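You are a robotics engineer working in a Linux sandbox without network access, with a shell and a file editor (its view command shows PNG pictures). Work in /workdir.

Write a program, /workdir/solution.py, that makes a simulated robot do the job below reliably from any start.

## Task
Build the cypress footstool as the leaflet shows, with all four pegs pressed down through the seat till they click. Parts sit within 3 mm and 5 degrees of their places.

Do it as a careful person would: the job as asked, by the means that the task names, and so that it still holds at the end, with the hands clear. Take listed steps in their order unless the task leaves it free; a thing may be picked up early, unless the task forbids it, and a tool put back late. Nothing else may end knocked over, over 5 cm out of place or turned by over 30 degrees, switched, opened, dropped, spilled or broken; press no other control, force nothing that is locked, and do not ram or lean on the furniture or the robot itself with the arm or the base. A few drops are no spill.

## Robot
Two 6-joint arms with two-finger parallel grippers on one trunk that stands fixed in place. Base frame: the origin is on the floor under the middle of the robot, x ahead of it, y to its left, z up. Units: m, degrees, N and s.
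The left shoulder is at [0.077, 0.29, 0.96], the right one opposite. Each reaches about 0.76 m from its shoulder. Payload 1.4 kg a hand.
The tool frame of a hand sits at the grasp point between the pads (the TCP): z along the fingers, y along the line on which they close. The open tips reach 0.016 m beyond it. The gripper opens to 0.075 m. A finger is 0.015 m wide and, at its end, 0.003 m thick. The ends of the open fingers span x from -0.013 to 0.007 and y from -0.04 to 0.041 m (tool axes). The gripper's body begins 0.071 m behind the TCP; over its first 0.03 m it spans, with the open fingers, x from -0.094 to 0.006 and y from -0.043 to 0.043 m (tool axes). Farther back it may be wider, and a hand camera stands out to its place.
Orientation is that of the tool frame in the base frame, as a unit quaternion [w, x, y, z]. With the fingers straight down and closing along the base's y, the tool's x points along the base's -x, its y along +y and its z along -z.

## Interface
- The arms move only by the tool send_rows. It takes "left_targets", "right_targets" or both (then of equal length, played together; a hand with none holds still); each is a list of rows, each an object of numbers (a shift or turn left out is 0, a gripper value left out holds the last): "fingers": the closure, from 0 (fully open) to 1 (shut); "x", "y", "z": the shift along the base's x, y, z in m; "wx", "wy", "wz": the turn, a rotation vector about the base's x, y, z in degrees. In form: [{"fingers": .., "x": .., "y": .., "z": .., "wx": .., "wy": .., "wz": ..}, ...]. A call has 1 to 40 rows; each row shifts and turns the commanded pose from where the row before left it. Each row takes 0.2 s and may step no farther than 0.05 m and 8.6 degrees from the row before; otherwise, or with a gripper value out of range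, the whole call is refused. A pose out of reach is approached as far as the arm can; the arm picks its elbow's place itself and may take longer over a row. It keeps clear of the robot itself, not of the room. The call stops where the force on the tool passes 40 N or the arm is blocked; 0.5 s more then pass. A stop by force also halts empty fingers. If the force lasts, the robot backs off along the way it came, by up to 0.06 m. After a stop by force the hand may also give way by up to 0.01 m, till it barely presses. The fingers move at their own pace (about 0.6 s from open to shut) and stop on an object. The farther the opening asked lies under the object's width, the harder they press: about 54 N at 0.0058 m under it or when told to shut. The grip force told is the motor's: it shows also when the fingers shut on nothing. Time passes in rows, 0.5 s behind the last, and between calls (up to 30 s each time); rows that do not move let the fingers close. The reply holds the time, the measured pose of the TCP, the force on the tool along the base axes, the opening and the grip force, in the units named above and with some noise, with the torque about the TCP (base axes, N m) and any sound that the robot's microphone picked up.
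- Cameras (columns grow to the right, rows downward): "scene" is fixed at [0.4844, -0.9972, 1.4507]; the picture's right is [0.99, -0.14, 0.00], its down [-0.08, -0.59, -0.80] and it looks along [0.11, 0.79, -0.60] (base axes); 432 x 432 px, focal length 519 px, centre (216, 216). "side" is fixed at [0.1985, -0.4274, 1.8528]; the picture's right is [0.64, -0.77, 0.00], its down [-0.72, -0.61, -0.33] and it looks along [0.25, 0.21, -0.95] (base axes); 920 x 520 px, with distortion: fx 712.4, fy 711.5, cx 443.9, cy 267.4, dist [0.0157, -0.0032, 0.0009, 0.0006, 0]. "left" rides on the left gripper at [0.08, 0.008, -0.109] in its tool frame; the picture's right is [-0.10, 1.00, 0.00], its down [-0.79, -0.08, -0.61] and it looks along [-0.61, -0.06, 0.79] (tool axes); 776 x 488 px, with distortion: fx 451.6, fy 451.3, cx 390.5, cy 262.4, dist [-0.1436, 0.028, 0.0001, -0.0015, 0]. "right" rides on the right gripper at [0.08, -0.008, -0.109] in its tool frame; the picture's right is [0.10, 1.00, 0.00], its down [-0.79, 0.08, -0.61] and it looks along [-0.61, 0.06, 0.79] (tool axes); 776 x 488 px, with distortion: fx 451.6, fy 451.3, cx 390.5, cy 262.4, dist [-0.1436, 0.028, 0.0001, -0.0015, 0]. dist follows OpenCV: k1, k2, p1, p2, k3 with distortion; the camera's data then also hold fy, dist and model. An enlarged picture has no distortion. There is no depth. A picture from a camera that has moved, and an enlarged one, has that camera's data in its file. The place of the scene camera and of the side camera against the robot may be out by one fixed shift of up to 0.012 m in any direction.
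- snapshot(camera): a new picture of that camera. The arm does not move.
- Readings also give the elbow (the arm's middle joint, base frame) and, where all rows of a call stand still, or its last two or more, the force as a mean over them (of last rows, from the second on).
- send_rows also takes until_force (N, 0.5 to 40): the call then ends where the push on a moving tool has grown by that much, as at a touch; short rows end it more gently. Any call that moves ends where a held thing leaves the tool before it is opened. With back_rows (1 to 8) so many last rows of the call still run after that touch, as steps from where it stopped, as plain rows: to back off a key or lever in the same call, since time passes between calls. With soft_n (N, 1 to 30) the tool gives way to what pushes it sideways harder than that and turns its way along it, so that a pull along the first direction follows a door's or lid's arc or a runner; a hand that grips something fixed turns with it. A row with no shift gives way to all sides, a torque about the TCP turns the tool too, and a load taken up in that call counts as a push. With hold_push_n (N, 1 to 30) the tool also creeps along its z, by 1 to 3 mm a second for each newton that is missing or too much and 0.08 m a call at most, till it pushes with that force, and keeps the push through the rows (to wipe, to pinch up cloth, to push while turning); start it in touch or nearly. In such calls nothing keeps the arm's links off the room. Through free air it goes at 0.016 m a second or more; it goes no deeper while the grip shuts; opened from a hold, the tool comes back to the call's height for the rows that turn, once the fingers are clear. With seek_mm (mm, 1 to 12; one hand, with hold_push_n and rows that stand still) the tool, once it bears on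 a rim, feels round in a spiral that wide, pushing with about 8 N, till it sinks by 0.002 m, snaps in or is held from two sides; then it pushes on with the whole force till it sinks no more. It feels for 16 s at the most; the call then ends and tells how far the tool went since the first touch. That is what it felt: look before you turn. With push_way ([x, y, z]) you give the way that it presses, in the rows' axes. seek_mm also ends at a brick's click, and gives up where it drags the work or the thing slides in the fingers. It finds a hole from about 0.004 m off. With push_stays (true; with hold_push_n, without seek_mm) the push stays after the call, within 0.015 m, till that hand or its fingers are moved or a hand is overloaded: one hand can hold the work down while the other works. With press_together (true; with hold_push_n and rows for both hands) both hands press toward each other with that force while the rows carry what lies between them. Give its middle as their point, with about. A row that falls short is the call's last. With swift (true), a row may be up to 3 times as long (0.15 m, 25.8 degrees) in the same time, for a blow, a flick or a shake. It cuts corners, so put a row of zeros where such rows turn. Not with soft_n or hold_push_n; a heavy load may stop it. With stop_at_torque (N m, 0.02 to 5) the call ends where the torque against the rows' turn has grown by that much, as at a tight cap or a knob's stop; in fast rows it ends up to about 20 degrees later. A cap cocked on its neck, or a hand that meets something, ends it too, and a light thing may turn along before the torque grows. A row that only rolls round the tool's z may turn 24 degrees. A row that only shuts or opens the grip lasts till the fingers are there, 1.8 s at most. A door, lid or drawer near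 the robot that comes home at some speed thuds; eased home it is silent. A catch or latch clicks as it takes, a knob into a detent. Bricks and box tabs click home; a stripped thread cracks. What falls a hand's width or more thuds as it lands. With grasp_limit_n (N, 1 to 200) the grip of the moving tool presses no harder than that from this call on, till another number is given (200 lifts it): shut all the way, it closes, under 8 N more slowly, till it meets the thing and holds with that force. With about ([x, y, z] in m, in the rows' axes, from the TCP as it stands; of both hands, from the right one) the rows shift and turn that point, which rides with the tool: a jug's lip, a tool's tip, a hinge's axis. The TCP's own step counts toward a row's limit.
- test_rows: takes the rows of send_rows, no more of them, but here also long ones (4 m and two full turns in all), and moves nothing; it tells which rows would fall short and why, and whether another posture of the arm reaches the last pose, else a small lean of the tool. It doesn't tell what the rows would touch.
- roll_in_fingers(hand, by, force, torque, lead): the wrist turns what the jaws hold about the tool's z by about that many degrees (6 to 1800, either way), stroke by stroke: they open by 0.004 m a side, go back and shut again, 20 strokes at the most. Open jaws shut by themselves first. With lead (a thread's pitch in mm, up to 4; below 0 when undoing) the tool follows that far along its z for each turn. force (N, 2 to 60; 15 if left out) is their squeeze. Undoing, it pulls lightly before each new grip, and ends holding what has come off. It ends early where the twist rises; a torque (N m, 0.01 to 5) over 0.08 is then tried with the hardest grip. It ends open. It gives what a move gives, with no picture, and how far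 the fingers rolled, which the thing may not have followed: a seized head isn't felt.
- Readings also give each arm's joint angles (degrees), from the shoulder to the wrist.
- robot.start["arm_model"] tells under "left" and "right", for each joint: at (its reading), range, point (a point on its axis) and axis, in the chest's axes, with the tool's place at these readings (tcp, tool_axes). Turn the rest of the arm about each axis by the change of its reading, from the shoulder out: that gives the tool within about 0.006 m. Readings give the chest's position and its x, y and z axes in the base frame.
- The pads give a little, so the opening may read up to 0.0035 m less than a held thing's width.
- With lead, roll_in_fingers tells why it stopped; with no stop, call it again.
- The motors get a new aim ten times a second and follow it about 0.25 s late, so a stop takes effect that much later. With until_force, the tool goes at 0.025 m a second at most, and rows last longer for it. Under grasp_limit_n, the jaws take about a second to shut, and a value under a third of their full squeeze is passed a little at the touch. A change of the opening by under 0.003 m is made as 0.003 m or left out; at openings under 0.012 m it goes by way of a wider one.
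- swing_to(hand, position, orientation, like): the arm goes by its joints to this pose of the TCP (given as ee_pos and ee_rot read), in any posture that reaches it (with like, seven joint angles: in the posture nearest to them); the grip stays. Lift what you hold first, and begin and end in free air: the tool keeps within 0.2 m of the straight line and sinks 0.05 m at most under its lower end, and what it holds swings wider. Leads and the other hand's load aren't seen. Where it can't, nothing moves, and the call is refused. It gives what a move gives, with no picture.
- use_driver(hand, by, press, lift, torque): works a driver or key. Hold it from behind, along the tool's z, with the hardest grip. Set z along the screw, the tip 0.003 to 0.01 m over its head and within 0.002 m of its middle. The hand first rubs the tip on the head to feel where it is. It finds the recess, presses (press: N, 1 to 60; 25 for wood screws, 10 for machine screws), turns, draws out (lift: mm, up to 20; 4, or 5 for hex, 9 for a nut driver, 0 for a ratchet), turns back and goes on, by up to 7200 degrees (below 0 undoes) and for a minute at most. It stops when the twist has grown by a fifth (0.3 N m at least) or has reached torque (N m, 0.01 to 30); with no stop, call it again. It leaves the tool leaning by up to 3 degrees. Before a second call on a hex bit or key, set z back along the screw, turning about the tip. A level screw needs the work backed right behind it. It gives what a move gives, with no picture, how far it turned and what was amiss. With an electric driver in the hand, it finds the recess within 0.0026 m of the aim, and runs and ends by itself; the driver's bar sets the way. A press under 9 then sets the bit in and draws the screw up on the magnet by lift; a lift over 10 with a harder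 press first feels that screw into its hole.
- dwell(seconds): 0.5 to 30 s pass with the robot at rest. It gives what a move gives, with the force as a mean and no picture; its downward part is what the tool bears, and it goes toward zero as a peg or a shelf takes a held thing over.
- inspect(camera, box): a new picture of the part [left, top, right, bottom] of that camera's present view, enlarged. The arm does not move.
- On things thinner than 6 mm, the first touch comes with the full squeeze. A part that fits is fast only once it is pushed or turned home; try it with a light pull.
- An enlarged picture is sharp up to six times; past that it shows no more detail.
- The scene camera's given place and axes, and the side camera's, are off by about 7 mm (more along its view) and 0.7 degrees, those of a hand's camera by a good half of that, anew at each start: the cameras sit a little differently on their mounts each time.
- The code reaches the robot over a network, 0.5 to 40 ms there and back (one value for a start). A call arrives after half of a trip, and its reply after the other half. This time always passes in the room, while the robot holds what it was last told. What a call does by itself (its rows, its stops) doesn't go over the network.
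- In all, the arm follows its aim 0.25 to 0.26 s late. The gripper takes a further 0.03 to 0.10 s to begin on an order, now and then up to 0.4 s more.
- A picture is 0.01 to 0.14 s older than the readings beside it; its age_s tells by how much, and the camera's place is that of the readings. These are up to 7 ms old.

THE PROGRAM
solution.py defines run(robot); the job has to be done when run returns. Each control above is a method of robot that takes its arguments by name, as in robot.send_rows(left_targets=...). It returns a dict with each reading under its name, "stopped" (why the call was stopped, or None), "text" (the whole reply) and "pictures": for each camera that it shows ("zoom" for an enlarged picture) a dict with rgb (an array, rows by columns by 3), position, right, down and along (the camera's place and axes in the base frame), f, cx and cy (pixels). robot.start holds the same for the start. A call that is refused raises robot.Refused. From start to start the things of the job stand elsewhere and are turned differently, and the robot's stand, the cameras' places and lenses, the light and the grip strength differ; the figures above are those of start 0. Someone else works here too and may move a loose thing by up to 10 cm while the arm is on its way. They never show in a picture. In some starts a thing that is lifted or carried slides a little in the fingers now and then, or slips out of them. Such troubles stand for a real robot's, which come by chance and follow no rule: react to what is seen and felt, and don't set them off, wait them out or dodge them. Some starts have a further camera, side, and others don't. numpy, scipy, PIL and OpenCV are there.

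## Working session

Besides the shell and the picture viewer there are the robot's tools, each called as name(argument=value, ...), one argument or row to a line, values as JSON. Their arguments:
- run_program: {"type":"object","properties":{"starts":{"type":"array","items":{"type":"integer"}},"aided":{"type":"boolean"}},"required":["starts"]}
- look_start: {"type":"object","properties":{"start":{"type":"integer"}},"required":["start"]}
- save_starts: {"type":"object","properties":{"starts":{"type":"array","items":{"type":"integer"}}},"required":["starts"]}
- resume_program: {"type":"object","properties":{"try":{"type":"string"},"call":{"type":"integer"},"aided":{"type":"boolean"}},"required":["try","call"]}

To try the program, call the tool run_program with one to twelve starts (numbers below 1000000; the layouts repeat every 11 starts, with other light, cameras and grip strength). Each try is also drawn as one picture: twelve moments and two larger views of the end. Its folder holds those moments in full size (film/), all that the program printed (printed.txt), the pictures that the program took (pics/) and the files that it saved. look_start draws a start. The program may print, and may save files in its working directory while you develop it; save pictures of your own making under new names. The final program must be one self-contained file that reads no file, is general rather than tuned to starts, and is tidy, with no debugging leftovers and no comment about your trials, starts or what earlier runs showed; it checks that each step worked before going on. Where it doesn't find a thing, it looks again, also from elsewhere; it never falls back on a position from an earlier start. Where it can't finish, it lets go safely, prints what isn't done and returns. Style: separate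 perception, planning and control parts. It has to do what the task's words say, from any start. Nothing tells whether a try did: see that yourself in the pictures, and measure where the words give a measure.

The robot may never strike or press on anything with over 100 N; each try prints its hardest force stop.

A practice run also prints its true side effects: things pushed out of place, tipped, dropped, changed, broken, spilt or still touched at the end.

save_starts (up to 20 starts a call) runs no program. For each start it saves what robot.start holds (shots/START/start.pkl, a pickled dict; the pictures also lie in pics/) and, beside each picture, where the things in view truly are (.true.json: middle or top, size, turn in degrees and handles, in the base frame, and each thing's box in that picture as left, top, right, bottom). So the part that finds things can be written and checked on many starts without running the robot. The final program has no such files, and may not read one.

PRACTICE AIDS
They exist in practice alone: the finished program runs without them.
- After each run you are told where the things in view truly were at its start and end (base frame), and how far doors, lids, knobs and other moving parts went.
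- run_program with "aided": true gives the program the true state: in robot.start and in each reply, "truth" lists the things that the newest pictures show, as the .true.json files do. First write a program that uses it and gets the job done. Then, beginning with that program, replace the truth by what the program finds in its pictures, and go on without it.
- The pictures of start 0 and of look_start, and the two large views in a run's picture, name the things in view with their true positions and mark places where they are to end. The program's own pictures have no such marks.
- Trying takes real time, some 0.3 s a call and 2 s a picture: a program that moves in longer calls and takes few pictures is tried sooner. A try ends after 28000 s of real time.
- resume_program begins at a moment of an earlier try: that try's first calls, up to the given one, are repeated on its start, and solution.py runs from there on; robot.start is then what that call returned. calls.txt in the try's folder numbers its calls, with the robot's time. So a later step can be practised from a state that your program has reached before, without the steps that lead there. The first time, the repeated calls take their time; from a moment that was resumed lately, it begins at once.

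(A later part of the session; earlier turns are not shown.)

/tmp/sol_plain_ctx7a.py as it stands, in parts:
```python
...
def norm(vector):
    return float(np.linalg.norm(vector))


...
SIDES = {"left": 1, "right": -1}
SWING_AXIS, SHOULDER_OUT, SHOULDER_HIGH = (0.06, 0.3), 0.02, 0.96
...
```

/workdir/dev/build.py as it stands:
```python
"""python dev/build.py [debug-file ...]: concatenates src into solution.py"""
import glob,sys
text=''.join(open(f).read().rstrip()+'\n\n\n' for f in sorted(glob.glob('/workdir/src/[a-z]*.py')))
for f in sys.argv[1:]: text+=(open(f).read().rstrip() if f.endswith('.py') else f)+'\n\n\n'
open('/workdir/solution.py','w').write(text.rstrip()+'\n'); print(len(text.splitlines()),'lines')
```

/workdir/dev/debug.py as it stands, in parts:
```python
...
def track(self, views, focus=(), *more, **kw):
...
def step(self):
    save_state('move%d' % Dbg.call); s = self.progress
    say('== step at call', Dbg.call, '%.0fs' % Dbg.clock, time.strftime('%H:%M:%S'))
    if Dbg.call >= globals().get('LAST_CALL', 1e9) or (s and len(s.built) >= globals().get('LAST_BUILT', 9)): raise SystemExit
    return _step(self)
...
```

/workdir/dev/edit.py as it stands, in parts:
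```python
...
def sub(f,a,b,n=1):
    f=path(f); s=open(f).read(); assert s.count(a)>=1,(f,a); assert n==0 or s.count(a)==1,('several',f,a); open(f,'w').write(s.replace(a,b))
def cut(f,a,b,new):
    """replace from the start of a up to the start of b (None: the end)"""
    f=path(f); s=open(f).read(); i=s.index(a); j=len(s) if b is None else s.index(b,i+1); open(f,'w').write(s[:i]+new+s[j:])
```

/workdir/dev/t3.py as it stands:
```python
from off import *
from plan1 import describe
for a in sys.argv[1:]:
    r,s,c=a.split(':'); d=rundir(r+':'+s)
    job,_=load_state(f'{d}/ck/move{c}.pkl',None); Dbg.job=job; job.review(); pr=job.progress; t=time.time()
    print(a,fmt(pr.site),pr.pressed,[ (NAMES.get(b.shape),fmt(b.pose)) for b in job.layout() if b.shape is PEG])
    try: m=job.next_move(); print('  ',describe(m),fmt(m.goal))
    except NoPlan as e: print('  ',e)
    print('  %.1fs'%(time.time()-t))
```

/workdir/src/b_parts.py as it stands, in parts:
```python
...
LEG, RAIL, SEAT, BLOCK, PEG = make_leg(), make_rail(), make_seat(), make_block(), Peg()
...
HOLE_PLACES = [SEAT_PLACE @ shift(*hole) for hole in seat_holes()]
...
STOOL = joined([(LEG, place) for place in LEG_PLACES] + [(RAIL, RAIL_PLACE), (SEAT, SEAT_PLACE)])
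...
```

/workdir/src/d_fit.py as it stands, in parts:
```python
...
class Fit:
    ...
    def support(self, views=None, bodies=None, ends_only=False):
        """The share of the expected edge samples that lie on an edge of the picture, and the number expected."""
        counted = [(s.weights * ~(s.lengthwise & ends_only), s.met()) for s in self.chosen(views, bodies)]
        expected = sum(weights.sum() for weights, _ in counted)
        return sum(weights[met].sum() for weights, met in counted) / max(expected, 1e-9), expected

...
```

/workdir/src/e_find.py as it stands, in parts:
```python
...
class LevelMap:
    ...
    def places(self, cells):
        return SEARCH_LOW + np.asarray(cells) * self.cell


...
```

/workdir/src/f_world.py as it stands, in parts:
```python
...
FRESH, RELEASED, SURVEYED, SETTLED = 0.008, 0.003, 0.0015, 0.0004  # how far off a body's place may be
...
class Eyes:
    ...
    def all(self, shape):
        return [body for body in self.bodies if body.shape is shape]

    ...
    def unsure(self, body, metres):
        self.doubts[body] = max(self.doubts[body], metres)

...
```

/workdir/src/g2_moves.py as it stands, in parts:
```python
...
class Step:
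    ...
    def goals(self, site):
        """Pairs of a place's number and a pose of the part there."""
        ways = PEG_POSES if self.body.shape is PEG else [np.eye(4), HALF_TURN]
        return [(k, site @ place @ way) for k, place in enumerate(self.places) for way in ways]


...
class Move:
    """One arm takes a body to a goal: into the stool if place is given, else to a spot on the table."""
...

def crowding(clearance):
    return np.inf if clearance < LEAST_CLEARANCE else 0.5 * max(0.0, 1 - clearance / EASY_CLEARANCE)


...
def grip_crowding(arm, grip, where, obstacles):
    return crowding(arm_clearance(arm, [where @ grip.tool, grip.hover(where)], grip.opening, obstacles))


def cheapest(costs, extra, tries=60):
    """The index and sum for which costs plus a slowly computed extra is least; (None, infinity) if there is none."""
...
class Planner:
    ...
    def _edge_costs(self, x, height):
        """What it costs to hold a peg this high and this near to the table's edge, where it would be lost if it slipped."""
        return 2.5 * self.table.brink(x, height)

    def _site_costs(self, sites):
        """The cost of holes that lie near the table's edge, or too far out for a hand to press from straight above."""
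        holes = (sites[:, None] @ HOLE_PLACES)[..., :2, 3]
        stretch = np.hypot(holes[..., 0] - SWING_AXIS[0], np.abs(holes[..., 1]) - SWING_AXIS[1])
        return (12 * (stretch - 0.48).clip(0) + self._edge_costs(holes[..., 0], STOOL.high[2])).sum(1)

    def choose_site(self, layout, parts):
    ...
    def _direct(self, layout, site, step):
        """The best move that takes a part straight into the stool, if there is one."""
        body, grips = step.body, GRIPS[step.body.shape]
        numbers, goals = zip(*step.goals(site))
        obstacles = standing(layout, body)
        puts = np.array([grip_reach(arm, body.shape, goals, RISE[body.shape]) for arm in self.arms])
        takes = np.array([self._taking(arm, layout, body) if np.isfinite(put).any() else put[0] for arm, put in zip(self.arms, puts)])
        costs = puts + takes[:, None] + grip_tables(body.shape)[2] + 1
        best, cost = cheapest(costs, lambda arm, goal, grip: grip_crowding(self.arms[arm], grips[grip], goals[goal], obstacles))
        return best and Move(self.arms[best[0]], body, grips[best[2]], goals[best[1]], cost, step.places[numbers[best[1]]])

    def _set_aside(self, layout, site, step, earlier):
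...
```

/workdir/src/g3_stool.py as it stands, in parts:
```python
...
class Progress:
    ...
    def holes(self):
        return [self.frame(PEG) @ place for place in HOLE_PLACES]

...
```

```bash
cd /workdir && cat src/f_world.py; cat dev/t2.py
```

```text
# ======================================================================================
# Perception, third part: keeping track of where everything is.
# ======================================================================================

KIT = {SEAT: 1, LEG: 2, BLOCK: 1, RAIL: 1, PEG: 4}
FALLEN = {LEG: [pose(turn(Y, 90)), pose(turn(X, 90))], RAIL: [pose(turn(X, 90))]}
FRESH, RELEASED, SURVEYED, SETTLED = 0.008, 0.003, 0.0015, 0.0004  # how far off a body's place may be
SEEN = 0.55  # the support from which a body counts as seen


@dataclass
class Support:
    """For each view of a body, the share of its edge samples that lie on the picture's edges, and their number."""

    shares: np.ndarray
    counts: np.ndarray

    @property
    def share(self):
        return self.shares @ self.counts / self.counts.sum()

    @property
    def is_firm(self):
        """Whether the views bear the body out together, and none of them clearly speaks against it."""
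        return min(self.share, (self.shares + 0.25 + 10 / self.counts).min()) >= SEEN


class Camera:
    """A camera that rides on an arm, or stands fixed if arm is None."""

    def __init__(self, name, picture, arm=None):
        self.name, self.arm = name, arm
        self.size = np.array(picture["rgb"].shape[1::-1])
        self.f, self.centre = picture["f"], np.array([picture["cx"], picture["cy"]])
        self.bulge = picture["dist"][:2] if picture.get("dist") is not None else (0, 0)
        if arm is None:
            self.frame, self.mount, self.doubt = Frame(camera_pose(picture)), np.eye(4), spread(0.008, 0.6)
        else:
            self.frame, self.mount = arm.tool, inverse(arm.reading) @ camera_pose(picture)

    @property
    def pose(self):
        return self.frame.pose @ self.mount

    def calibrate(self, pictures):
        """Finds where a hand's camera truly sits, from its view of the open fingers."""
        mount, fingers = Frame(self.mount), Body(Fingers(self.arm.opening), np.eye(4))
        views = [View(picture, mount) for picture in pictures]
        fit = Fit(views, [Tie(mount, self.mount, spread(0.003, 0.3))])
        for view in views:
            fit.align(view, [fingers])
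        if fit.support()[0] > SEEN:
            self.mount = mount.pose

    def box_around(self, points):
        """The part of the picture that holds these points; None if most of them lie outside it."""
        local = carry(inverse(self.pose), points)
        flat = local[:, :2] / np.maximum(local[:, 2:], 1e-3)
        square = np.minimum((flat ** 2).sum(1, keepdims=True), 2)
        pixels = flat * (1 + self.bulge[0] * square + self.bulge[1] * square ** 2) * self.f + self.centre
        if ((pixels > 0) & (pixels < self.size)).all(1).mean() < 0.5:
            return None
        low, high = pixels.min(0).clip(0), np.minimum(pixels.max(0), self.size)
        half = self.size / 2 * np.clip(((high - low + 12) / self.size).max(), 1 / 6, 1)
        middle = ((low + high) / 2).clip(half, self.size - half)
        return np.rint(np.r_[middle - half, middle + half]).astype(int).tolist()

    def blank(self, box):
        """An empty picture with about the geometry that this part of the view will have, once enlarged."""
        scale = self.size[0] / (box[2] - box[0])
        cx, cy = (self.centre - box[:2]) * scale
        return {"rgb": np.zeros((*self.size[::-1], 3), np.uint8), "f": self.f * scale, "cx": cx, "cy": cy}


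class Eyes:
    """Takes pictures, and fits the bodies, the tools and the cameras to them."""

    def __init__(self, robot, arms):
        self.robot, self.arms = robot, arms
        pictures = robot.start["pictures"]
        self.fixed = [Camera(name, pictures[name]) for name in ("side", "scene") if name in pictures]
        self.on_hand = {arm: Camera(arm.hand, pictures[arm.hand], arm) for arm in arms}
        self.kit, self.bodies, self.doubts = dict(KIT), [], {}
        self.table = self.leaflet = None

    def all(self, shape):
        return [body for body in self.bodies if body.shape is shape]

    def solids(self):
        return self.bodies + [self.leaflet] * (self.leaflet is not None)

    def add(self, body, metres):
        self.bodies.append(body)
        self.doubts[body] = metres

    def retire(self, body):
        """Stops looking for a body, which has become a part of another."""
        self.bodies.remove(body)
        self.kit[body.shape] -= 1

    def unsure(self, body, metres):
        self.doubts[body] = max(self.doubts[body], metres)

    def picture(self, camera):
        return self.robot.snapshot(camera=camera.name)["pictures"][camera.name]

    def view(self, camera, picture=None):
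        view = View(picture or self.picture(camera), camera.frame, camera.mount)
        view.camera = camera
        for arm in self.arms:
            *links, tool = arm.links()
            lumps = finger_lumps(arm.opening) + palm_lumps(arm.opening)
            view.palms.append(carry(tool, (-0.045, 0, -0.06)))
            margin = 0.0015
            if arm is not camera.arm:
                margin += 2 * math.sqrt(np.trace(arm.tool_doubt()[:3, :3]) / 3)
                lumps += MOTOR_LUMPS + CAMERA_LUMPS
                for link, corners in ARM_LUMPS.items():
                    view.cover(carry(links[link], corners.reshape(-1, 3)), 0.014)
            for corners in lumps:
                view.cover(carry(tool, corners.reshape(-1, 3)), min(margin, 0.012))
        return view

    def close_views(self, arm, bodies, points, count):
        """Enlarged views of some points, from the cameras off this arm that show the most of these bodies."""
        options = []
        for camera in [*self.on_hand.values(), *self.fixed]:
            if camera.arm is not arm and (box := camera.box_around(points)):
                trial = self.view(camera, camera.blank(box))
                fewest = min(len(s.points) if (s := sight(trial, body, self.solids())) else 0 for body in bodies)
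                sharpness = min(trial.f / norm(camera.pose[:3, 3] - points.mean(0)), 3000)
                options += [(math.sqrt(fewest) * sharpness, camera, box)] * (fewest > 0)
        return [self.view(camera, self.robot.inspect(camera=camera.name, box=box)["pictures"]["zoom"])
                for _, camera, box in sorted(options, key=lambda option: -option[0])[:count]]

    def _body_tie(self, body):
        metres = self.doubts[body]
        for arm in self.arms:
            if arm.load is body:
                return Tie(body, arm.in_hand, spread((metres, 0.0003, metres), (0.7, 1000 * metres, 0.7), arm.tool.pose), arm.tool)
        degrees = metres * 50 / body.shape.radius
        if body.floor is None:
            return Tie(body, body.pose, spread(metres, min(degrees, 3.0)))
        tilt = 0.3 if body.shape is PEG else 0.05
        return Tie(body, levelled(body.shape, body.pose, body.floor), spread((metres, metres, 0.0001), (tilt, tilt, degrees)))

    def track(self, views, focus=()):
        """Fits all that these views show; gives, for each such body, how well they bear it out."""
        loads = [arm.load for arm in self.arms if arm.load is not None]
        arms = [arm for arm in self.arms if arm.load is not None or any(view.camera.arm is arm for view in views)]
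        cameras = [camera for camera in self.fixed if any(view.camera is camera for view in views)]
        bodies = [body for body in self.bodies if body in loads or any(sight(view, body) for view in views)]
        before = {body: body.pose for body in bodies}
        ties = [Tie(arm.tool, arm.tool.pose, arm.tool_doubt()) for arm in arms] + [self._body_tie(body) for body in bodies]
        ties += [Tie(camera.frame, camera.frame.pose, camera.doubt + (not loads) * spread(0.0003, 0.02)) for camera in cameras]
        fit = Fit(views, ties, self.solids())
        tallies = {}
        for view in views:
            for body, (share, expected) in self._align(fit, view, bodies, loads, focus).items():
                if expected > 0:
                    tallies.setdefault(body, []).append((share, expected))
        for arm in arms:
            if arm.load is not None:
                arm.in_hand = inverse(arm.tool.pose) @ arm.load.pose
            arm.learn(arm.tool.pose, fit.doubt(arm.tool))
        for camera in cameras:
            camera.doubt = fit.doubt(camera.frame)
        for body in set(bodies) - set(loads):
            if fit.chosen(None, [body]):
                self.doubts[body] = np.clip(0.5 * self.doubts[body], SETTLED, SURVEYED)
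            else:
                body.pose = before[body]
        return {body: Support(*np.transpose(tally)) for body, tally in tallies.items()}

    def find_again(self, views, focus):
        """Tracks, and starts afresh with a wider range if some of the focus fit badly; gives the ones that still do."""
        frames = [*self.bodies, *(camera.frame for camera in self.fixed), *(arm.tool for arm in self.arms)]
        before = [(thing, dict(vars(thing))) for thing in [*frames, *self.fixed, *self.arms]]
        unseen = [body for body, support in self.track(views, focus).items() if body in focus and not support.is_firm]
        if not unseen:
            return []
        for thing, state in before:
            vars(thing).update(state)
        for body in unseen:
            self.unsure(body, FRESH)
        supports = self.track(views[:1] + views[:0:-1], focus)
        return [body for body in focus if (not supports[body].is_firm if body in supports else body in unseen)]

    @staticmethod
    def _align(fit, view, bodies, loads, focus):
        """Lays the bodies on one view, and keeps in the fit those that it bears out."""
        resting = [body for body in bodies if body not in loads]
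        own_load = view.camera.arm is not None and view.camera.arm.load is not None
        supports = {}
        for group in (loads, resting) if own_load else (resting, loads):
            if not group:
                continue
            fit.align(view, group)
            for body in group:
                if body in focus and len(group) > 1 and fit.support([view], [body])[0] < 0.7:
                    fit.align(view, [body])
                share, expected = fit.support([view], [body])
                ends_share, ends_expected = fit.support([view], [body], ends_only=True)
                supports[body] = min(share, ends_share + 0.15 + 1 / max(ends_expected, 1)), expected
            poor = [body for body in group if supports[body][0] < 0.45 and fit.chosen([view], [body])]
            if poor:
                fit.drop([view], poor)
                fit.step()
                fit.step()
        return supports

    def misplaced(self, views, trusted=()):
        """The bodies that are not where the views should show them."""
        loose = [body for body in self.bodies if body not in trusted]
        supports = self.track(views, loose) if self.bodies else {}
        return [body for body in loose if body in supports and supports[body].share < 0.45 and supports[body].counts.sum() > 8]

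    def missing(self):
        return [shape for shape, count in self.kit.items() for _ in range(count - len(self.all(shape)))]

    def take_stock(self, views, trusted=()):
        """Checks the known bodies against some views, and searches these for the others."""
        self._weed(views, trusted)
        boards = [shape for shape in self.kit if shape is not PEG]
        for shapes, fallen in ((boards, False), ([PEG], False), (boards + [PEG], False), (FALLEN, True)):
            count = len(self.bodies)
            for k, view in enumerate(views):
                wanted = [shape for shape in shapes if shape in self.missing()]
                untried = self.table is None and PEG not in shapes
                if wanted and self.bodies and untried:
                    self.track([view])
                for shape in wanted:
                    self._adopt(self._guesses(shape, view, fallen), view, views[:k + 1] if untried else views)
            if len(self.bodies) > count:
                self._weed(views, trusted)
        if self.table is None and self.bodies:
            self.track(views)
            self.table = find_table(views, self.bodies)
            self.leaflet = find_leaflet(views, self.table)

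    def _weed(self, views, trusted):
        for body in self.misplaced(views, trusted):
            self.bodies.remove(body)

    def _guesses(self, shape, view, fallen):
        """Bodies of one shape that a view may show."""
        if shape is not PEG:
            rests = [shift(z=-TABLE) @ levelled(shape, rest) for rest in (FALLEN[shape] if fallen else [np.eye(4)])]
            return [Body(shape, guess) for rest in rests for guess in top_face_guesses(view, shape, rest, self.kit[shape] + 2)]
        guesses = [Body(PEG, guess) for guess in peg_guesses(view, TABLE)]
        for top in self.all(SEAT) + self.all(STOOL):
            floor = top.corners[:, 2].max()
            guesses += [Body(PEG, guess, floor) for guess in peg_guesses(view, floor)
                        if (np.abs(carry(inverse(top.pose), guess[:3, 3])[:2]) < top.shape.high[:2]).all()]
        return guesses + [Body(PEG, standing_peg(stool.pose @ hole, PEG_LOOSE), None) for stool in self.all(STOOL) for hole in HOLE_PLACES]

    def _adopt(self, guesses, view, witnesses):
        """Takes on those guesses that the witnesses bear out, as far as bodies are missing."""
        found = []
        for body in guesses:
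            if not self._is_taken(body, view):
                slack = (0.004, 0.5) if len(witnesses) == 1 or body.floor is None else (0.001, 0.2)
                sideways = 0.001 if body.floor is None else 0.005
                doubt = spread((sideways, sideways, slack[0]), (slack[1], slack[1], 0.3 / body.shape.radius))
                fit = Fit(witnesses, [Tie(body, body.pose, doubt)], self.solids())
                share, expected = fit.refine([view], [body], (4, 3)).refine(witnesses, [body], (4, 2.5)).support()
                found.append(((share - 0.5) * math.sqrt(expected), body))
        for score, body in sorted(found, key=lambda entry: -entry[0]):
            if score > (0.4 if body.shape is PEG else 0.8) and body.shape in self.missing() and not self._is_taken(body, view):
                self.add(body, SURVEYED if body.floor is None else FRESH)

    def _is_taken(self, body, view):
        """Whether a body would stand partly inside one that is known, or is a known peg seen in another way."""
        eye = view.pose[:3, 3]
        if body.shape is PEG and any(norm(np.cross(unit(body.middle - eye), peg.middle - eye)) < 0.007 for peg in self.all(PEG)):
            return True
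        inner = body.shape.middle + (body.shape.corners - body.shape.middle) * np.linspace(0, 0.7, 5)[:, None, None]
        points = carry(body.pose, inner.reshape(-1, 3))
        for other in self.all(PEG) if body.floor is None else self.solids():
            local = carry(inverse(other.pose), points)[:, None]
            boxes = other.shape.boxes if body.shape is PEG else np.array([(other.shape.low, other.shape.high)])
            if ((local > boxes[:, 0]) & (local < boxes[:, 1])).all(2).any():
                return True
        return False
from off import *
for a in sys.argv[1:]:
    r,c=a.rsplit(':',1); d=rundir(r); job,views,focus,more,kw=load_look(d,int(c))
    print(a,[NAMES[b.shape] for b in job.eyes.find_again(views,focus)])
```

```bash
cd /workdir && dev/ed <<'E'
cut('f_', '''        unseen = [body for body, support in self.track(views, focus).items() if body in focus and not support.is_firm]''', '''    @staticmethod
    def _align''', '''        places = {body: body.middle for body in focus if all(body is not arm.load for arm in self.arms)}
        unseen = []
        for order in (views, views[:1] + views[:0:-1]):
            supports = self.track(order, focus)
            unseen = [body for body in focus if (not supports[body].is_firm if body in supports else body in unseen)
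                      or norm(body.middle - places.get(body, body.middle)) > MOVED]
            if not unseen:
                break
            for thing, state in before:
                vars(thing).update(state)
            for body in unseen:
                self.unsure(body, FRESH)
        return unseen

''')
sub('f_','SEEN = 0.55  # the support from which a body counts as seen\n','MOVED = 0.02  # a body that fits only this far from its place has been moved, perhaps between two pictures\nSEEN = 0.55  # the support from which a body counts as seen\n')
sub('g2','''def crowding(clearance):''','''def stretches(poses):
    """How far out each arm, the left and the right, has to reach to some poses."""
    return np.array([np.hypot(poses[..., 0, 3] - SWING_AXIS[0], poses[..., 1, 3] - side * SWING_AXIS[1]) for side in SIDES.values()])


def crowding(clearance):''')
sub('g2','''        holes = (sites[:, None] @ HOLE_PLACES)[..., :2, 3]
        stretch = np.hypot(holes[..., 0] - SWING_AXIS[0], np.abs(holes[..., 1]) - SWING_AXIS[1])
        return (12 * (stretch - 0.48).clip(0) + self._edge_costs(holes[..., 0], STOOL.high[2])).sum(1)
''','''        holes = sites[:, None] @ HOLE_PLACES
        return (12 * (stretches(holes).min(0) - 0.48).clip(0) + self._edge_costs(holes[..., 0, 3], STOOL.high[2])).sum(1)
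''')
sub('g2','''        """The best move that takes a part straight into the stool, if there is one."""''','''        """The best move that takes a part straight into the stool, if there is one. Holes that are hard for the other hand go first."""''')
sub('g2','''        best, cost = cheapest(costs, lambda arm, goal, grip: grip_crowding(self.arms[arm], grips[grip], goals[goal], obstacles))
        return best and Move(self.arms[best[0]], body, grips[best[2]], goals[best[1]], cost, step.places[numbers[best[1]]])
''','''        urgency = 6 * (body.shape is PEG) * (stretches(np.array(goals))[::-1] - 0.45).clip(0)
        best, cost = cheapest(costs - urgency[..., None],
                              lambda arm, goal, grip: grip_crowding(self.arms[arm], grips[grip], goals[goal], obstacles))
        return best and Move(self.arms[best[0]], body, grips[best[2]], goals[best[1]], cost + urgency[best[:2]], step.places[numbers[best[1]]])
''')
E
grep -n "SIDES =" src/*; cat dev/edit.py; python dev/build.py dev/debug.py; cd dev; python t2.py 016:40:141; python t3.py 016:35:191 016:35:243; python plan1.py
```

```text
src/c_arm.py:6:SIDES = {"left": 1, "right": -1}
import glob
def path(f):
    if '/' in f: return '/workdir/'+f
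    g=glob.glob('/workdir/src/%s*.py'%f); assert len(g)==1,g; return g[0]
def sub(f,a,b,n=1):
    f=path(f); s=open(f).read(); assert s.count(a)>=1,(f,a); assert n==0 or s.count(a)==1,('several',f,a); open(f,'w').write(s.replace(a,b))
def cut(f,a,b,new):
    """replace from the start of a up to the start of b (None: the end)"""
    f=path(f); s=open(f).read(); i=s.index(a); j=len(s) if b is None else s.index(b,i+1); open(f,'w').write(s[:i]+new+s[j:])
3027 lines
016:40:141 ['seat']
016:35:191 (0.4389 0.0016 0.7400 yaw 90.7 tilt 0.0) set() [('peg', '(0.3942 -0.1626 0.7460 yaw -51.0 tilt 90.0)'), ('peg', '(0.5022 -0.2295 0.7460 yaw 14.5 tilt 90.0)'), ('peg', '(0.5278 0.1759 0.7460 yaw 159.0 tilt 90.1)'), ('peg', '(0.4618 0.2081 0.7460 yaw 120.0 tilt 90.0)')]
   r peg(-45,1.4) (0.4859 -0.0829 0.8990 yaw 90.7 tilt 180.0)
  0.1s
016:35:243 (0.4383 0.0021 0.7400 yaw 90.6 tilt 0.0) {3} [('peg', '(0.3941 -0.1625 0.7460 yaw -123.1 tilt 90.0)'), ('peg', '(0.5282 0.1754 0.7460 yaw -17.9 tilt 90.0)'), ('peg', '(0.4616 0.2082 0.7460 yaw 105.7 tilt 90.0)')]
   r peg(-45,1.5) (0.4852 -0.0824 0.8990 yaw 90.6 tilt 180.0)
  0.1s
0 (0.4400 -0.3750 0.7400 yaw 90.0 23.0+1.7s 13 16.6 r rail*(0,1.2) r peg*(0,1.5) r peg*(0,1.5) r leg(12,1.0) r leg(12,1.0) r rail(0,1.0) r seat(32,1.3) r peg(-45,1.6) r peg(-45,1.4) l peg*(0,1.2) r peg(-45,1.4) l peg*(0,1.2) r peg(-45,1.4)
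1 (0.4800 -0.1250 0.7400 yaw 105.0 28.3+1.7s 10 14.2 l peg*(15,1.2) l peg*(0,1.2) r leg(32,1.2) r leg(12,1.0) l rail(40,1.9) l seat(40,1.4) r peg(-45,1.4) r peg(-45,1.4) l peg(-45,1.5) r peg(-45,1.9)
2 (0.4800 0.0000 0.7400 yaw 105.0 21.4+1.8s 11 14.2 r peg*(15,1.2) l peg*(15,1.2) l peg*(28,1.4) r leg(12,1.0) l leg(32,1.2) r rail(40,1.5) l seat(22,1.1) l peg(-45,1.4) r peg(-45,1.4) r peg(-45,1.4) l peg(-45,1.4)
3 (0.4200 -0.2000 0.7400 yaw 105.0 32.7+2.7s 12 15.4 r rail*(22,1.4) l peg*(28,1.3) r leg(0,1.0) r leg(32,1.2) r rail(0,1.1) l seat(40,1.5) r peg(-45,1.3) r peg(-45,1.4) l peg*(15,1.2) r peg(-45,1.4) l peg*(28,1.3) r peg(-45,1.4)
4 (0.4400 -0.0750 0.7400 yaw 90.0 82.4+3.7s 16 20.9 r rail*(22,1.2) r peg*(45,1.4) l peg*(28,1.5) r leg(40,1.4) r leg(12,1.0) r rail(12,1.0) l peg*(0,1.3) l peg*(45,1.4) l peg*(15,1.3) l drag 1.1 l seat(32,1.2) r peg(-45,1.4) l peg(-45,1.5) l peg(-45,1.5) l peg*(15,1.4) r peg(-45,1.4)
5 (0.4000 -0.1250 0.7400 yaw 90.0 21.4+2.2s 12 15.9 r rail*(32,1.5) l peg*(15,1.2) r leg(0,1.0) l leg(32,1.2) r rail(22,1.1) l seat(32,1.3) l peg(-45,1.4) r peg(-45,1.7) l peg*(28,1.5) l peg(-45,1.4) l peg*(0,1.4) r peg(-45,1.4)
6 (0.4600 0.0000 0.7400 yaw 90.0 16.9+1.8s 11 14.1 l peg*(0,1.2) r leg(32,1.2) l leg(22,1.1) r rail(22,1.1) l seat(32,1.2) l peg(-45,1.4) l peg(-45,1.6) l peg*(0,1.2) l peg(-45,1.4) l peg*(0,1.3) r peg(-45,1.4)
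7 (0.4200 -0.2000 0.7400 yaw 105.0 28.2+1.6s 10 13.0 r peg*(0,1.2) r leg(12,1.0) l leg(40,1.5) r rail(12,1.0) l seat(40,1.5) r peg(-45,1.3) r peg(-45,1.4) l peg(-45,1.6) l peg*(0,1.2) r peg(-45,1.4)
8 (0.4600 0.0000 0.7400 yaw 90.0 14.9+1.2s 9 11.6 l peg*(0,1.2) l leg(12,1.0) r leg(12,1.0) r rail(32,1.5) l seat(32,1.3) r peg(-45,1.4) l peg(-45,1.4) l peg(-45,1.4) l peg(-45,1.4)
9 (0.5000 0.0000 0.7400 yaw 90.0 18.1+1.2s 10 12.8 l leg(22,1.1) r leg(12,1.0) r rail*(0,1.2) r rail(40,1.4) l seat(40,1.4) l peg(-45,1.3) r peg(-45,1.4) r peg(-45,1.4) l peg*(0,1.3) l peg(-45,1.4)
10 (0.4200 -0.2000 0.7400 yaw 105.0 22.3+1.1s 9 12.1 r leg(0,1.0) r leg(40,1.4) r rail(22,1.1) l seat(40,1.5) r peg(-45,1.3) l peg(-45,1.6) r peg(-45,1.6) l peg*(0,1.2) r peg(-45,1.4)
```

```bash
cd /workdir && cat > dev/res_auto.py <<'E'
# picks the checkpoint by the robot's clock at the resumed moment
_run2 = run
def run(robot):
    global RESUME
    RESUME = min(CHOICES, key=lambda pair: abs(pair[0] - robot.start["clock"]))[1]
    _run2(robot)
E
grep "== step at call 542" runs/016_start42/log.txt; cat dev/build.py; python dev/build.py dev/debug.py "CHOICES=[(493,'/workdir/runs/016_start35/ck/move376.pkl'),(700,'/workdir/runs/016_start42/ck/move542.pkl')]" "LAST_TROUBLE=12" dev/res_auto.py; tail -n 12 solution.py; sed -n '540,545p' runs/016_start42/calls.txt; sed -n '374,378p' runs/016_start35/calls.txt
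```

```text
== step at call 542 659s 14:33:17
"""python dev/build.py [debug-file ...]: concatenates src into solution.py"""
import glob,sys
text=''.join(open(f).read().rstrip()+'\n\n\n' for f in sorted(glob.glob('/workdir/src/[a-z]*.py')))
for f in sys.argv[1:]: text+=(open(f).read().rstrip() if f.endswith('.py') else f)+'\n\n\n'
open('/workdir/solution.py','w').write(text.rstrip()+'\n'); print(len(text.splitlines()),'lines')
3041 lines
CHOICES=[(493,'/workdir/runs/016_start35/ck/move376.pkl'),(700,'/workdir/runs/016_start42/ck/move542.pkl')]


LAST_TROUBLE=12


# picks the checkpoint by the robot's clock at the resumed moment
_run2 = run
def run(robot):
    global RESUME
    RESUME = min(CHOICES, key=lambda pair: abs(pair[0] - robot.start["clock"]))[1]
    _run2(robot)
540 655.4 s send_rows
541 657.7 s send_rows
542 658.8 s send_rows
543 663.7 s send_rows
544 663.7 s snapshot
545 663.8 s snapshot
374 491.7 s send_rows
375 492.8 s send_rows
376 492.8 s snapshot
377 493.6 s snapshot
378 493.7 s snapshot
```

resume_program(
  try="016_start35",
  call=376,
)

```text
start 35: the program ran to its end; ended at 665 s after 128 calls; force stops 0; side effects: none; picture: runs/017_start35/film.png
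truly, at the start (base frame, m): footstool leg middle [0.593, 0.04, 0.806], turned -109.0 degrees; footstool leg middle [0.504, -0.146, 0.806], turned -62.0 degrees; footstool rail middle [0.586, -0.267, 0.762], turned -155.0 degrees; footstool seat middle [0.556, 0.342, 0.751], turned -45.0 degrees; cherry peg middle [0.538, 0.145, 0.746], turned 24.0 degrees; cherry peg middle [0.394, -0.002, 0.746], turned -38.0 degrees; cherry peg middle [0.453, -0.008, 0.746], turned -53.0 degrees; cherry peg middle [0.396, -0.159, 0.746], turned -46.0 degrees
truly, at the end (base frame, m): footstool leg middle [0.455, 0.089, 0.806], turned -90.0 degrees; footstool leg middle [0.456, -0.081, 0.806], turned -90.0 degrees; footstool rail middle [0.456, 0.004, 0.845], turned -90.0 degrees; footstool seat middle [0.456, 0.003, 0.879], turned -90.0 degrees; cherry peg middle [0.502, -0.081, 0.871], turned 77.0 degrees; cherry peg middle [0.409, 0.088, 0.871], turned -85.0 degrees; cherry peg middle [0.501, 0.089, 0.871], turned 46.0 degrees; cherry peg middle [0.41, -0.081, 0.871], turned -177.0 degrees
Looking again: a peg lies where no hand can take it.
Looking again: a peg did not click.
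The stool is built, and all four pegs have clicked home.
calls 504 clock 665.3
```

resume_program(
  try="016_start42",
  call=542,
)

```text
start 42: the program ran to its end; ended at 765 s after 81 calls; force stops 1, the hardest at 45 N; side effects: none; picture: runs/018_start42/film.png
truly, at the start (base frame, m): footstool leg middle [0.536, 0.069, 0.806], turned -85.0 degrees; footstool leg middle [0.39, -0.169, 0.806], turned -70.0 degrees; footstool rail middle [0.562, -0.226, 0.762], turned -68.0 degrees; footstool seat middle [0.662, 0.283, 0.751], turned -37.0 degrees; cherry peg middle [0.323, 0.106, 0.746], turned -146.0 degrees; cherry peg middle [0.425, 0.284, 0.746], turned -6.0 degrees; cherry peg middle [0.404, 0.034, 0.746], turned -62.0 degrees; cherry peg middle [0.392, -0.056, 0.746], turned -132.0 degrees
truly, at the end (base frame, m): footstool leg middle [0.51, 0.169, 0.806], turned -104.0 degrees; footstool leg middle [0.467, 0.005, 0.806], turned -104.0 degrees; footstool rail middle [0.488, 0.087, 0.845], turned 75.0 degrees; footstool seat middle [0.489, 0.087, 0.879], turned -105.0 degrees; cherry peg middle [0.554, 0.158, 0.871], turned 177.0 degrees; cherry peg middle [0.465, 0.181, 0.871], turned 62.0 degrees; cherry peg middle [0.512, -0.006, 0.871], turned -61.0 degrees; cherry peg middle [0.422, 0.016, 0.871], turned 146.0 degrees
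The stool is built, and all four pegs have clicked home.
calls 623 clock 765.2
```

```bash
cd /workdir && cat dev/log.sh; cut -c1-190 runs/017_start35/log.txt | head -150
```

```text
#!/bin/bash
# dev/log.sh RUNDIR [from-pattern]
grep -v "^  File\|^    [a-z~^]\|^          " /workdir/runs/$1/log.txt | sed "s/the commanded pose.*//; s/\['stopped in row.*//; s/np.float64//g; s/'until_force'/uf/" | cut -c1-${W:-230}
== step at call 376 0s 15:53:00
= site [437.8 2.0 740.0] y90.6 t0.0 built 4  {1, 2, 3} 
park right    
 look 378 ir 0.2s B 0.99/66 P 0.97/11 d[-0.1 -1.1 -0.0] 1.6 S 0.89/432 tool
shove  
   379 499s l n17 cmd[-91.9 -221.6 149.3] 100.9d got[-92.1 -218.9 151.6] F[-1 1 -0] w55.1 g0    
 look 381 lr 0.6s S 0.93/837 tool l[1.6 0.8 -1.0] 0.7 s[4 4 5]
   382 501s l n1 cmd[-2.7 -4.4 -4.2] 1.2d got[-1.8 -3.3 -5.4] F[1 -1 2] w55.1 g0    
   383 503s l n3 cmd[-1.0 -17.6 -33.6] 0.3d got[-1.9 -19.1 -32.7] F[-2 2 -0] w55.1 g0 {'until_force': 20.0}   
   384 504s l n1 cmd[0.7 1.0 -0.7] 0.3d got[0.6 1.0 -0.8] F[1 -2 -0] w55.1 g0    
 look 385 l 0.3s S 0.89/201 d[-0.6 0.1 0.0] 0.1 tool l[0.4 0.6 0.2] 0.1 s[2 3 3]
   386 505s l n1 cmd[-0.4 0.2 -5.5] 0.5d got[0.4 -0.5 -4.9] F[-0 -0 0] w55.1 g0    
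   387 505s l n1 cmd[-0.4 0.4 -0.3] 0.2d got[0.0 0.0 0.1] F[0 -0 -0] w55.1 g0    
   388 506s l n1 cmd[-0.4 0.4 -0.4] 0.2d got[-0.8 1.6 -1.9] F[2 -2 1] w55.1 g0    
   389 507s l n1 cmd[0.1 -0.5 0.7] 0.2d got[-0.7 -0.6 -0.5] F[-1 0 -0] w55.1 g0    
   390 509s l n1 cmd[0.0 0.0 0.0] 0.0d got[0.5 -0.5 2.2] F[1 -0 2] w36.1 g6 {'grasp_limit_n': 6}   
   391 510s l n1 cmd[0.0 0.0 0.0] 0.0d got[0.1 0.1 0.0] F[2 -1 3] w35.7 g57 {'grasp_limit_n': 200}   
   392 512s l n7 cmd[31.2 0.4 2.1] 0.3d got[22.8 1.8 1.4] F[-4 1 1] w35.7 g58 {'until_force': 20.0}   
   393 513s l n5 cmd[0.0 -0.0 -5.0] 0.0d got[-1.3 -0.6 0.5] F[-2 -0 -0] w35.7 g58 {'until_force': 8} STOP in row 5 (left hand): touch  ['stopped in row 5 (left hand)']
let_go left  
   394 514s l n1 cmd[0.0 0.0 0.0] 0.0d got[0.5 0.1 -0.4] F[-1 0 -0] w54.7 g0    
   395 516s l n3 cmd[1.7 16.7 39.8] 0.1d got[2.3 17.6 36.7] F[0 0 -1] w54.7 g0    
 look 398 lri 0.6s S 0.95/1159 d[1.2 -1.2 -2.6] 2.3 tool l[0.6 -0.5 -1.3] 0.5 s[3 4 4]
== step at call 398 516s 15:54:08
= site [453.2 1.1 740.0] y90.7 t0.1 built 4  {1, 2, 3} 
park right    
   399 518s r n6 cmd[-14.1 -152.8 0.5] 31.6d got[-14.8 -151.3 1.1] F[-0 1 -0] w74.9 g0    
 look 401 ir 0.3s S 0.90/184 B 0.95/49 tool r[0.9 0.7 -0.4] 0.2 s[2 3 3]
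take left peg [529.8 238.6 746.0] y27.0 t90.0  
   402 522s l n11 cmd[70.4 243.2 -84.5] 11.6d got[71.5 243.0 -81.4] F[1 -0 0] w31.9 g0    
 look 403 l 0.4s P 0.92/39 d[-0.1 -0.4 0.0] 0.3 tool l[1.1 -0.9 1.9] 0.5 s[3 4 4]
   404 524s l n6 cmd[-7.5 33.9 -56.6] 28.6d got[-8.6 34.2 -56.2] F[-1 -1 -1] w31.9 g0    
 look 405 l 0.3s  tool l[0.3 -0.7 -0.2] 0.4 s[4 4 4]
   406 525s l n1 cmd[2.0 0.2 -2.5] 0.1d got[2.0 0.4 -3.2] F[-2 -1 1] w31.9 g0    
   407 528s l n3 cmd[5.1 -34.9 -27.4] 0.2d got[5.3 -34.5 -26.7] F[-2 -0 1] w31.9 g0 {'until_force': 20.0}   
 look 408 l 0.3s  tool l[0.9 1.2 1.6] 0.4 s[3 3 3]
   409 529s l n1 cmd[-0.9 -1.9 -5.3] 0.5d got[-0.2 -2.7 -4.7] F[0 -0 0] w31.9 g0    
   410 529s l n1 cmd[-0.4 0.5 -0.3] 0.2d got[-0.9 0.1 -0.9] F[-1 -1 0] w31.9 g0    
   411 531s l n8 cmd[0.0 0.0 -8.0] 0.0d got[-0.1 -0.3 -0.5] F[-0 0 2] w31.9 g0 {'until_force': 8} STOP in row 7 (left hand): touch  ['stopped in row 7 (left hand)']
   412 534s l n1 cmd[0.0 0.0 0.0] 0.0d got[0.5 0.5 0.0] F[0 1 2] w11.4 g3 {'grasp_limit_n': 6}   
   413 535s l n1 cmd[0.0 0.0 0.0] 0.0d got[-0.1 -0.3 -0.2] F[-1 1 0] w10.3 g54 {'grasp_limit_n': 200}   
   414 536s l n2 cmd[-0.0 -0.0 25.0] 0.0d got[-0.7 -0.6 22.6] F[-1 1 0] w10.3 g54    
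put_down left  
   415 545s l n40 cmd[-120.1 -466.3 133.7] 60.8d got[-119.6 -464.8 135.3] F[2 -2 1] w10.3 g55    
   416 548s l n12 cmd[-4.9 -4.1 -122.9] 0.1d got[-5.8 -4.0 -124.7] F[1 -3 -1] w10.3 g55    
 look 418 lc 0.5s P* 1.00/11 d[1.0 1.9 -11.1] 1.5 tool l[0.7 1.9 -8.0] 1.1 s[5 4 6]
   419 549s l n1 cmd[0.3 -4.2 -12.3] 2.5d got[0.7 -4.4 -8.2] F[1 -1 1] w10.3 g54    
   420 550s l n1 cmd[-0.2 0.2 -3.0] 0.2d got[-0.5 -0.1 -4.0] F[0 -0 -0] w10.3 g54    
   421 554s l n15 cmd[0.1 -0.2 -14.9] 0.0d got[3.3 -3.5 -6.6] F[-0 1 0] w10.3 g54 {'until_force': 8} STOP in row 15 (left hand): touch  ['stopped in row 15 (left hand)']
let_go left  
   422 554s l n1 cmd[0.0 0.0 0.0] 0.0d got[0.0 0.2 -0.1] F[-1 1 -0] w32.3 g0    
   423 556s l n4 cmd[-33.6 12.8 32.1] 0.2d got[-35.4 14.6 28.0] F[1 -2 -1] w32.3 g0    
 look 424 l 0.3s  tool l[-0.9 1.7 -1.6] 0.3 s[4 4 5]
== step at call 424 556s 15:55:38
= site [452.8 0.5 740.0] y90.6 t0.0 built 4  {1, 2, 3} 
!! TROUBLE at 424 a peg lies where no hand can take it < next_move uncover
== step at call 424 556s 15:55:39
withdraw left 
   425 560s l n11 cmd[-1.0 2.1 160.0] 0.0d got[-0.6 1.2 160.7] F[-1 3 -2] w32.3 g0    
withdraw right 
survey 
park left   
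   426 564s l n16 cmd[-136.1 505.9 41.5] 28.2d got[-135.0 505.5 42.2] F[0 -1 0] w74.9 g0    
park right   
   427 565s r n3 cmd[0.2 -2.6 -1.4] 6.8d got[0.4 -2.0 -1.3] F[-1 -1 1] w74.9 g0    
 look 431 iclr 0.9s B 0.98/245 d[0.3 -0.2 -0.0] 0.1 P 0.92/64 d[-1.0 0.2 1.2] 2.0 S 0.94/614 d[0.3 0.5 0.0] 0.0 tool l[1.0 -1.3 -0.4] 0.5 s[3 2 3] r[-0.4 0.3 -0.2] 0.3 s[2 2 2]
= site [453.1 1.0 740.0] y90.6 t0.0 built 4  {1, 2, 3} 
park left    
   432 568s l n6 cmd[-5.2 8.0 61.3] 29.0d got[-7.4 8.2 60.6] F[0 0 0] w74.9 g0    
take right peg [432.5 -214.1 746.0] y160.2 t90.0  
   433 571s r n11 cmd[197.0 236.7 -155.0] 47.6d got[196.1 236.7 -154.7] F[-1 0 0] w32.3 g0    
 look 434 r 0.6s P 1.00/39 d[0.3 -0.5 0.0] 0.2 tool r[-0.3 3.0 1.9] 0.5 s[4 4 4]
   435 574s r n10 cmd[-24.5 4.0 -57.5] 30.7d got[-23.6 3.3 -57.8] F[1 0 -1] w32.3 g0    
 look 436 r 0.2s  tool r[1.0 1.0 -1.0] 0.5 s[4 4 4]
   437 575s r n1 cmd[-1.8 2.0 0.9] 0.4d got[-1.3 1.8 1.2] F[-0 -0 -1] w32.3 g0    
   438 578s r n3 cmd[30.8 -10.4 -29.3] 0.3d got[29.4 -10.4 -29.1] F[-1 -1 1] w32.3 g0 {'until_force': 20.0}   
   439 578s r n1 cmd[1.0 0.2 -0.2] 0.4d got[2.6 0.5 0.1] F[0 0 -1] w32.3 g0    
 look 440 r 0.2s  tool r[-0.8 2.4 0.6] 0.6 s[3 3 3]
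   441 579s r n1 cmd[-0.2 -2.4 -4.0] 0.6d got[-0.9 -2.1 -4.0] F[-1 1 0] w32.3 g0    
   442 581s r n8 cmd[0.0 0.0 -7.9] 0.0d got[-0.1 -0.1 -2.4] F[-1 0 3] w32.3 g0 {'until_force': 8} STOP in row 5 (right hand): touch  ['stopped in row 5 (right hand)']
   443 583s r n1 cmd[0.0 0.0 0.0] 0.0d got[1.1 -0.3 -0.1] F[1 -0 1] w10.6 g20 {'grasp_limit_n': 6}   
   444 584s r n1 cmd[0.0 0.0 0.0] 0.0d got[-0.5 0.8 0.3] F[-0 -1 1] w10.3 g53 {'grasp_limit_n': 200}   
   445 585s r n2 cmd[-0.0 -0.0 24.8] 0.0d got[-0.3 -0.5 23.3] F[0 0 -1] w10.3 g53    
fit_in right   
   446 594s r n40 cmd[167.4 -68.8 24.6] 30.3d got[167.7 -69.9 24.0] F[2 -0 -0] w10.3 g53    
   447 601s r n32 cmd[-77.5 188.6 147.7] 81.0d got[-78.7 189.8 149.6] F[3 0 -0] w10.3 g53    
 look 449 rl 0.9s P* 1.00/28 d[1.7 0.6 -1.4] 1.4 S 0.95/386 tool l[0.6 -0.2 -1.7] 0.6 s[2 2 3] r[1.9 0.5 0.6] 0.5 s[3 4 5]
   450 604s r n2 cmd[-1.4 0.5 -17.2] 1.8d got[-0.7 0.3 -17.2] F[2 -0 0] w10.3 g53 {'until_force': 20.0}   
 look 452 rl 0.9s P* 0.93/29 d[-1.1 1.2 0.4] 0.6 S 0.99/373 tool r[-1.2 1.4 -0.7] 0.3 s[2 2 2]
   453 606s r n1 cmd[0.7 -0.6 -1.1] 0.4d got[1.0 -0.7 -2.5] F[-2 -0 -1] w10.3 g53    
   454 607s r n5 cmd[-0.1 -0.0 -8.5] 0.0d got[-0.2 -0.1 -7.4] F[-0 -1 1] w10.3 g53 {'until_force': 8}   
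   455 609s r n6 cmd[-0.0 -0.0 -5.2] 0.0d got[-0.4 0.7 -5.6] F[-1 1 1] w10.3 g53 {'until_force': 8}   
let_go right  
   456 610s r n1 cmd[0.0 0.0 0.0] 0.0d got[0.1 -0.5 -1.0] F[2 -0 0] w32.3 g0    
   457 611s r n4 cmd[0.9 -33.5 34.4] 0.3d got[0.5 -34.2 33.0] F[2 1 0] w32.3 g0    
 look 460 ril 0.7s P 0.92/50 d[0.6 0.8 -1.0] 1.0 S 0.97/516 tool r[0.3 2.3 -0.9] 0.2 s[2 3 4]
== step at call 460 611s 15:57:45
= site [452.9 0.9 740.0] y90.6 t0.0 built 4 {0: 23.6} {1, 2, 3} 
park left    
   461 614s l n5 cmd[2.4 1.2 -61.6] 19.5d got[2.8 2.1 -61.9] F[1 -1 0] w74.9 g0    
press   stool [452.9 0.9 740.0] y90.6 t0.0 
   462 618s r n17 cmd[-5.2 38.2 -4.3] 99.2d got[-4.9 39.3 -2.2] F[-2 -1 -0] w0.0 g41    
 look 463 r 0.3s S 0.86/117 d[0.5 0.0 0.0] 0.1 tool r[0.9 3.1 -1.3] 0.6 s[3 4 5]
   464 619s r n2 cmd[-0.6 -0.8 -18.5] 0.4d got[0.4 -1.0 -19.7] F[1 1 0] w0.0 g41 {'until_force': 20.0}   
   465 620s r n1 cmd[-0.5 0.4 0.6] 0.2d got[-0.4 -0.1 1.1] F[1 0 0] w0.0 g40    
 look 466 r 0.2s S 0.98/105 tool r[1.3 0.1 -1.2] 0.3 s[2 2 3]
   467 621s r n1 cmd[-1.7 0.9 -0.8] 0.4d got[-2.2 1.2 -0.7] F[1 -0 -0] w0.0 g41    
   468 622s r n4 cmd[-1.8 -0.3 -3.0] 0.7d got[-2.2 -1.1 -2.4] F[1 -1 0] w0.0 g41    
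   469 624s r n4 cmd[-0.8 -0.1 -3.9] 0.3d got[0.3 1.1 -2.0] F[1 0 2] w0.0 g41    
   470 625s r n4 cmd[-1.1 -0.2 -3.8] 0.4d got[-0.2 -0.4 -2.6] F[1 0 4] w0.0 g41    
   471 626s r n4 cmd[-0.7 -0.1 -3.8] 0.3d got[-0.5 -0.4 -4.5] F[1 1 4] w0.0 g41    
   472 628s r n5 cmd[-0.3 -0.0 -5.0] 0.1d got[-0.7 0.0 -2.2] F[-1 0 8] w0.0 g41    
   473 630s r n5 cmd[-1.9 -0.4 -5.2] 0.7d got[-0.2 0.2 -1.8] F[-3 -1 9] w0.0 g41    
   474 631s r n4 cmd[-0.9 -0.2 -3.3] 0.3d got[-0.9 -0.5 -3.5] F[-1 -0 10] w0.0 g41    
   475 633s r n6 cmd[7.8 1.8 8.6] 2.7d got[1.0 -0.9 1.3] F[-0 -0 4] w0.0 g41    
   476 634s r n3 cmd[4.5 2.3 32.1] 0.5d got[7.0 4.1 31.6] F[-2 -1 -0] w0.0 g41    
 look 479 rlc 0.9s P 1.00/16 d[-1.2 -0.5 -13.0] 0.6 S 0.89/517 d[0.5 -0.0 -0.0] 0.2 tool l[1.1 0.7 0.3] 0.1 s[2 2 2] r[0.7 2.2 -0.9] 0.6 s[3 4 4]
!! TROUBLE at 479 a peg did not click < press
== step at call 479 634s 15:58:40
withdraw left 
withdraw right 
   480 636s r n3 cmd[-8.3 1.9 40.1] 0.1d got[-8.0 2.3 41.5] F[2 1 0] w0.0 g41    
survey 
park left   
   481 638s l n6 cmd[22.0 77.0 0.5] 31.2d got[22.1 75.4 0.9] F[-1 0 -1] w74.9 g0    
park right   
   482 640s r n11 cmd[-267.0 -213.2 17.2] 38.1d got[-265.5 -213.5 15.5] F[-0 0 -0] w74.9 g0    
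 look 486 iclr 0.9s B 0.98/273 d[0.4 0.0 -0.0] 0.0 S 0.90/566 d[-0.5 -0.1 0.0] 0.2 P 1.00/1 d[-0.1 -0.3 -0.7] 0.3 tool l[1.4 -0.5 0.4] 0.7 s[3 2 3] r[-0.2 1.0 0.0] 0.3 s[3 2 3]
= site [453.5 1.0 740.0] y90.7 t0.0 built 4 {0: 37.5} {1, 2, 3} 
park left    
   487 644s l n6 cmd[-23.4 -77.0 -2.9] 29.7d got[-24.2 -75.3 -2.6] F[1 -0 -0] w74.9 g0    
press   stool [453.5 1.0 740.0] y90.7 t0.0 
   488 647s r n11 cmd[272.5 207.4 -69.4] 38.7d got[271.2 207.7 -67.4] F[-3 -2 0] w0.0 g45    
 look 489 r 0.3s S 0.88/278 tool r[0.6 -1.2 0.3] 0.5 s[3 4 5]
   490 648s r n2 cmd[0.0 2.2 -19.1] 0.6d got[0.2 1.7 -20.0] F[1 -0 2] w0.0 g45 {'until_force': 20.0}   
 look 491 r 0.3s S 0.82/284 tool r[0.6 -0.2 -0.7] 0.2 s[2 2 3]
   492 650s r n1 cmd[-1.1 0.5 -0.4] 0.5d got[-0.3 -0.1 -0.1] F[2 -1 0] w0.0 g45    
   493 650s r n1 cmd[-0.4 0.3 -0.2] 0.1d got[0.0 0.0 -0.1] F[1 1 0] w0.0 g46    
   494 651s r n1 cmd[-0.4 0.3 -0.1] 0.2d got[-0.1 0.0 -0.9] F[-0 -0 1] w0.0 g45    
   495 652s r n1 cmd[-0.4 0.3 0.4] 0.1d got[-0.2 1.2 0.9] F[-1 -2 -1] w0.0 g45    
   496 653s r n4 cmd[-1.5 -1.0 -2.6] 0.6d got[-0.3 -0.4 -0.9] F[0 -0 3] w0.0 g45    
   497 654s r n4 cmd[-1.5 -1.1 -3.5] 0.6d got[-0.2 -0.2 -0.7] F[0 -1 7] w0.0 g45    
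   498 656s r n4 cmd[-1.5 -1.1 -3.2] 0.6d got[-0.1 0.4 -0.8] F[0 -1 9] w0.0 g45   heard: snap ['heard']
   499 657s r n4 cmd[-1.6 -1.1 -3.4] 0.6d got[0.5 -0.5 -2.2] F[-1 0 11] w0.0 g45    
   500 659s r n6 cmd[6.1 4.2 8.2] 2.4d got[0.0 1.0 1.8] F[1 0 5] w0.0 g46    
   501 660s r n2 cmd[-0.0 -1.0 17.6] 0.5d got[-1.9 -0.8 13.7] F[0 -0 -1] w0.0 g45    
== step at call 501 660s 15:59:37
= site [453.4 0.8 740.0] y90.7 t0.0 built 4  {0, 1, 2, 3} 
withdraw left 
park left   
```

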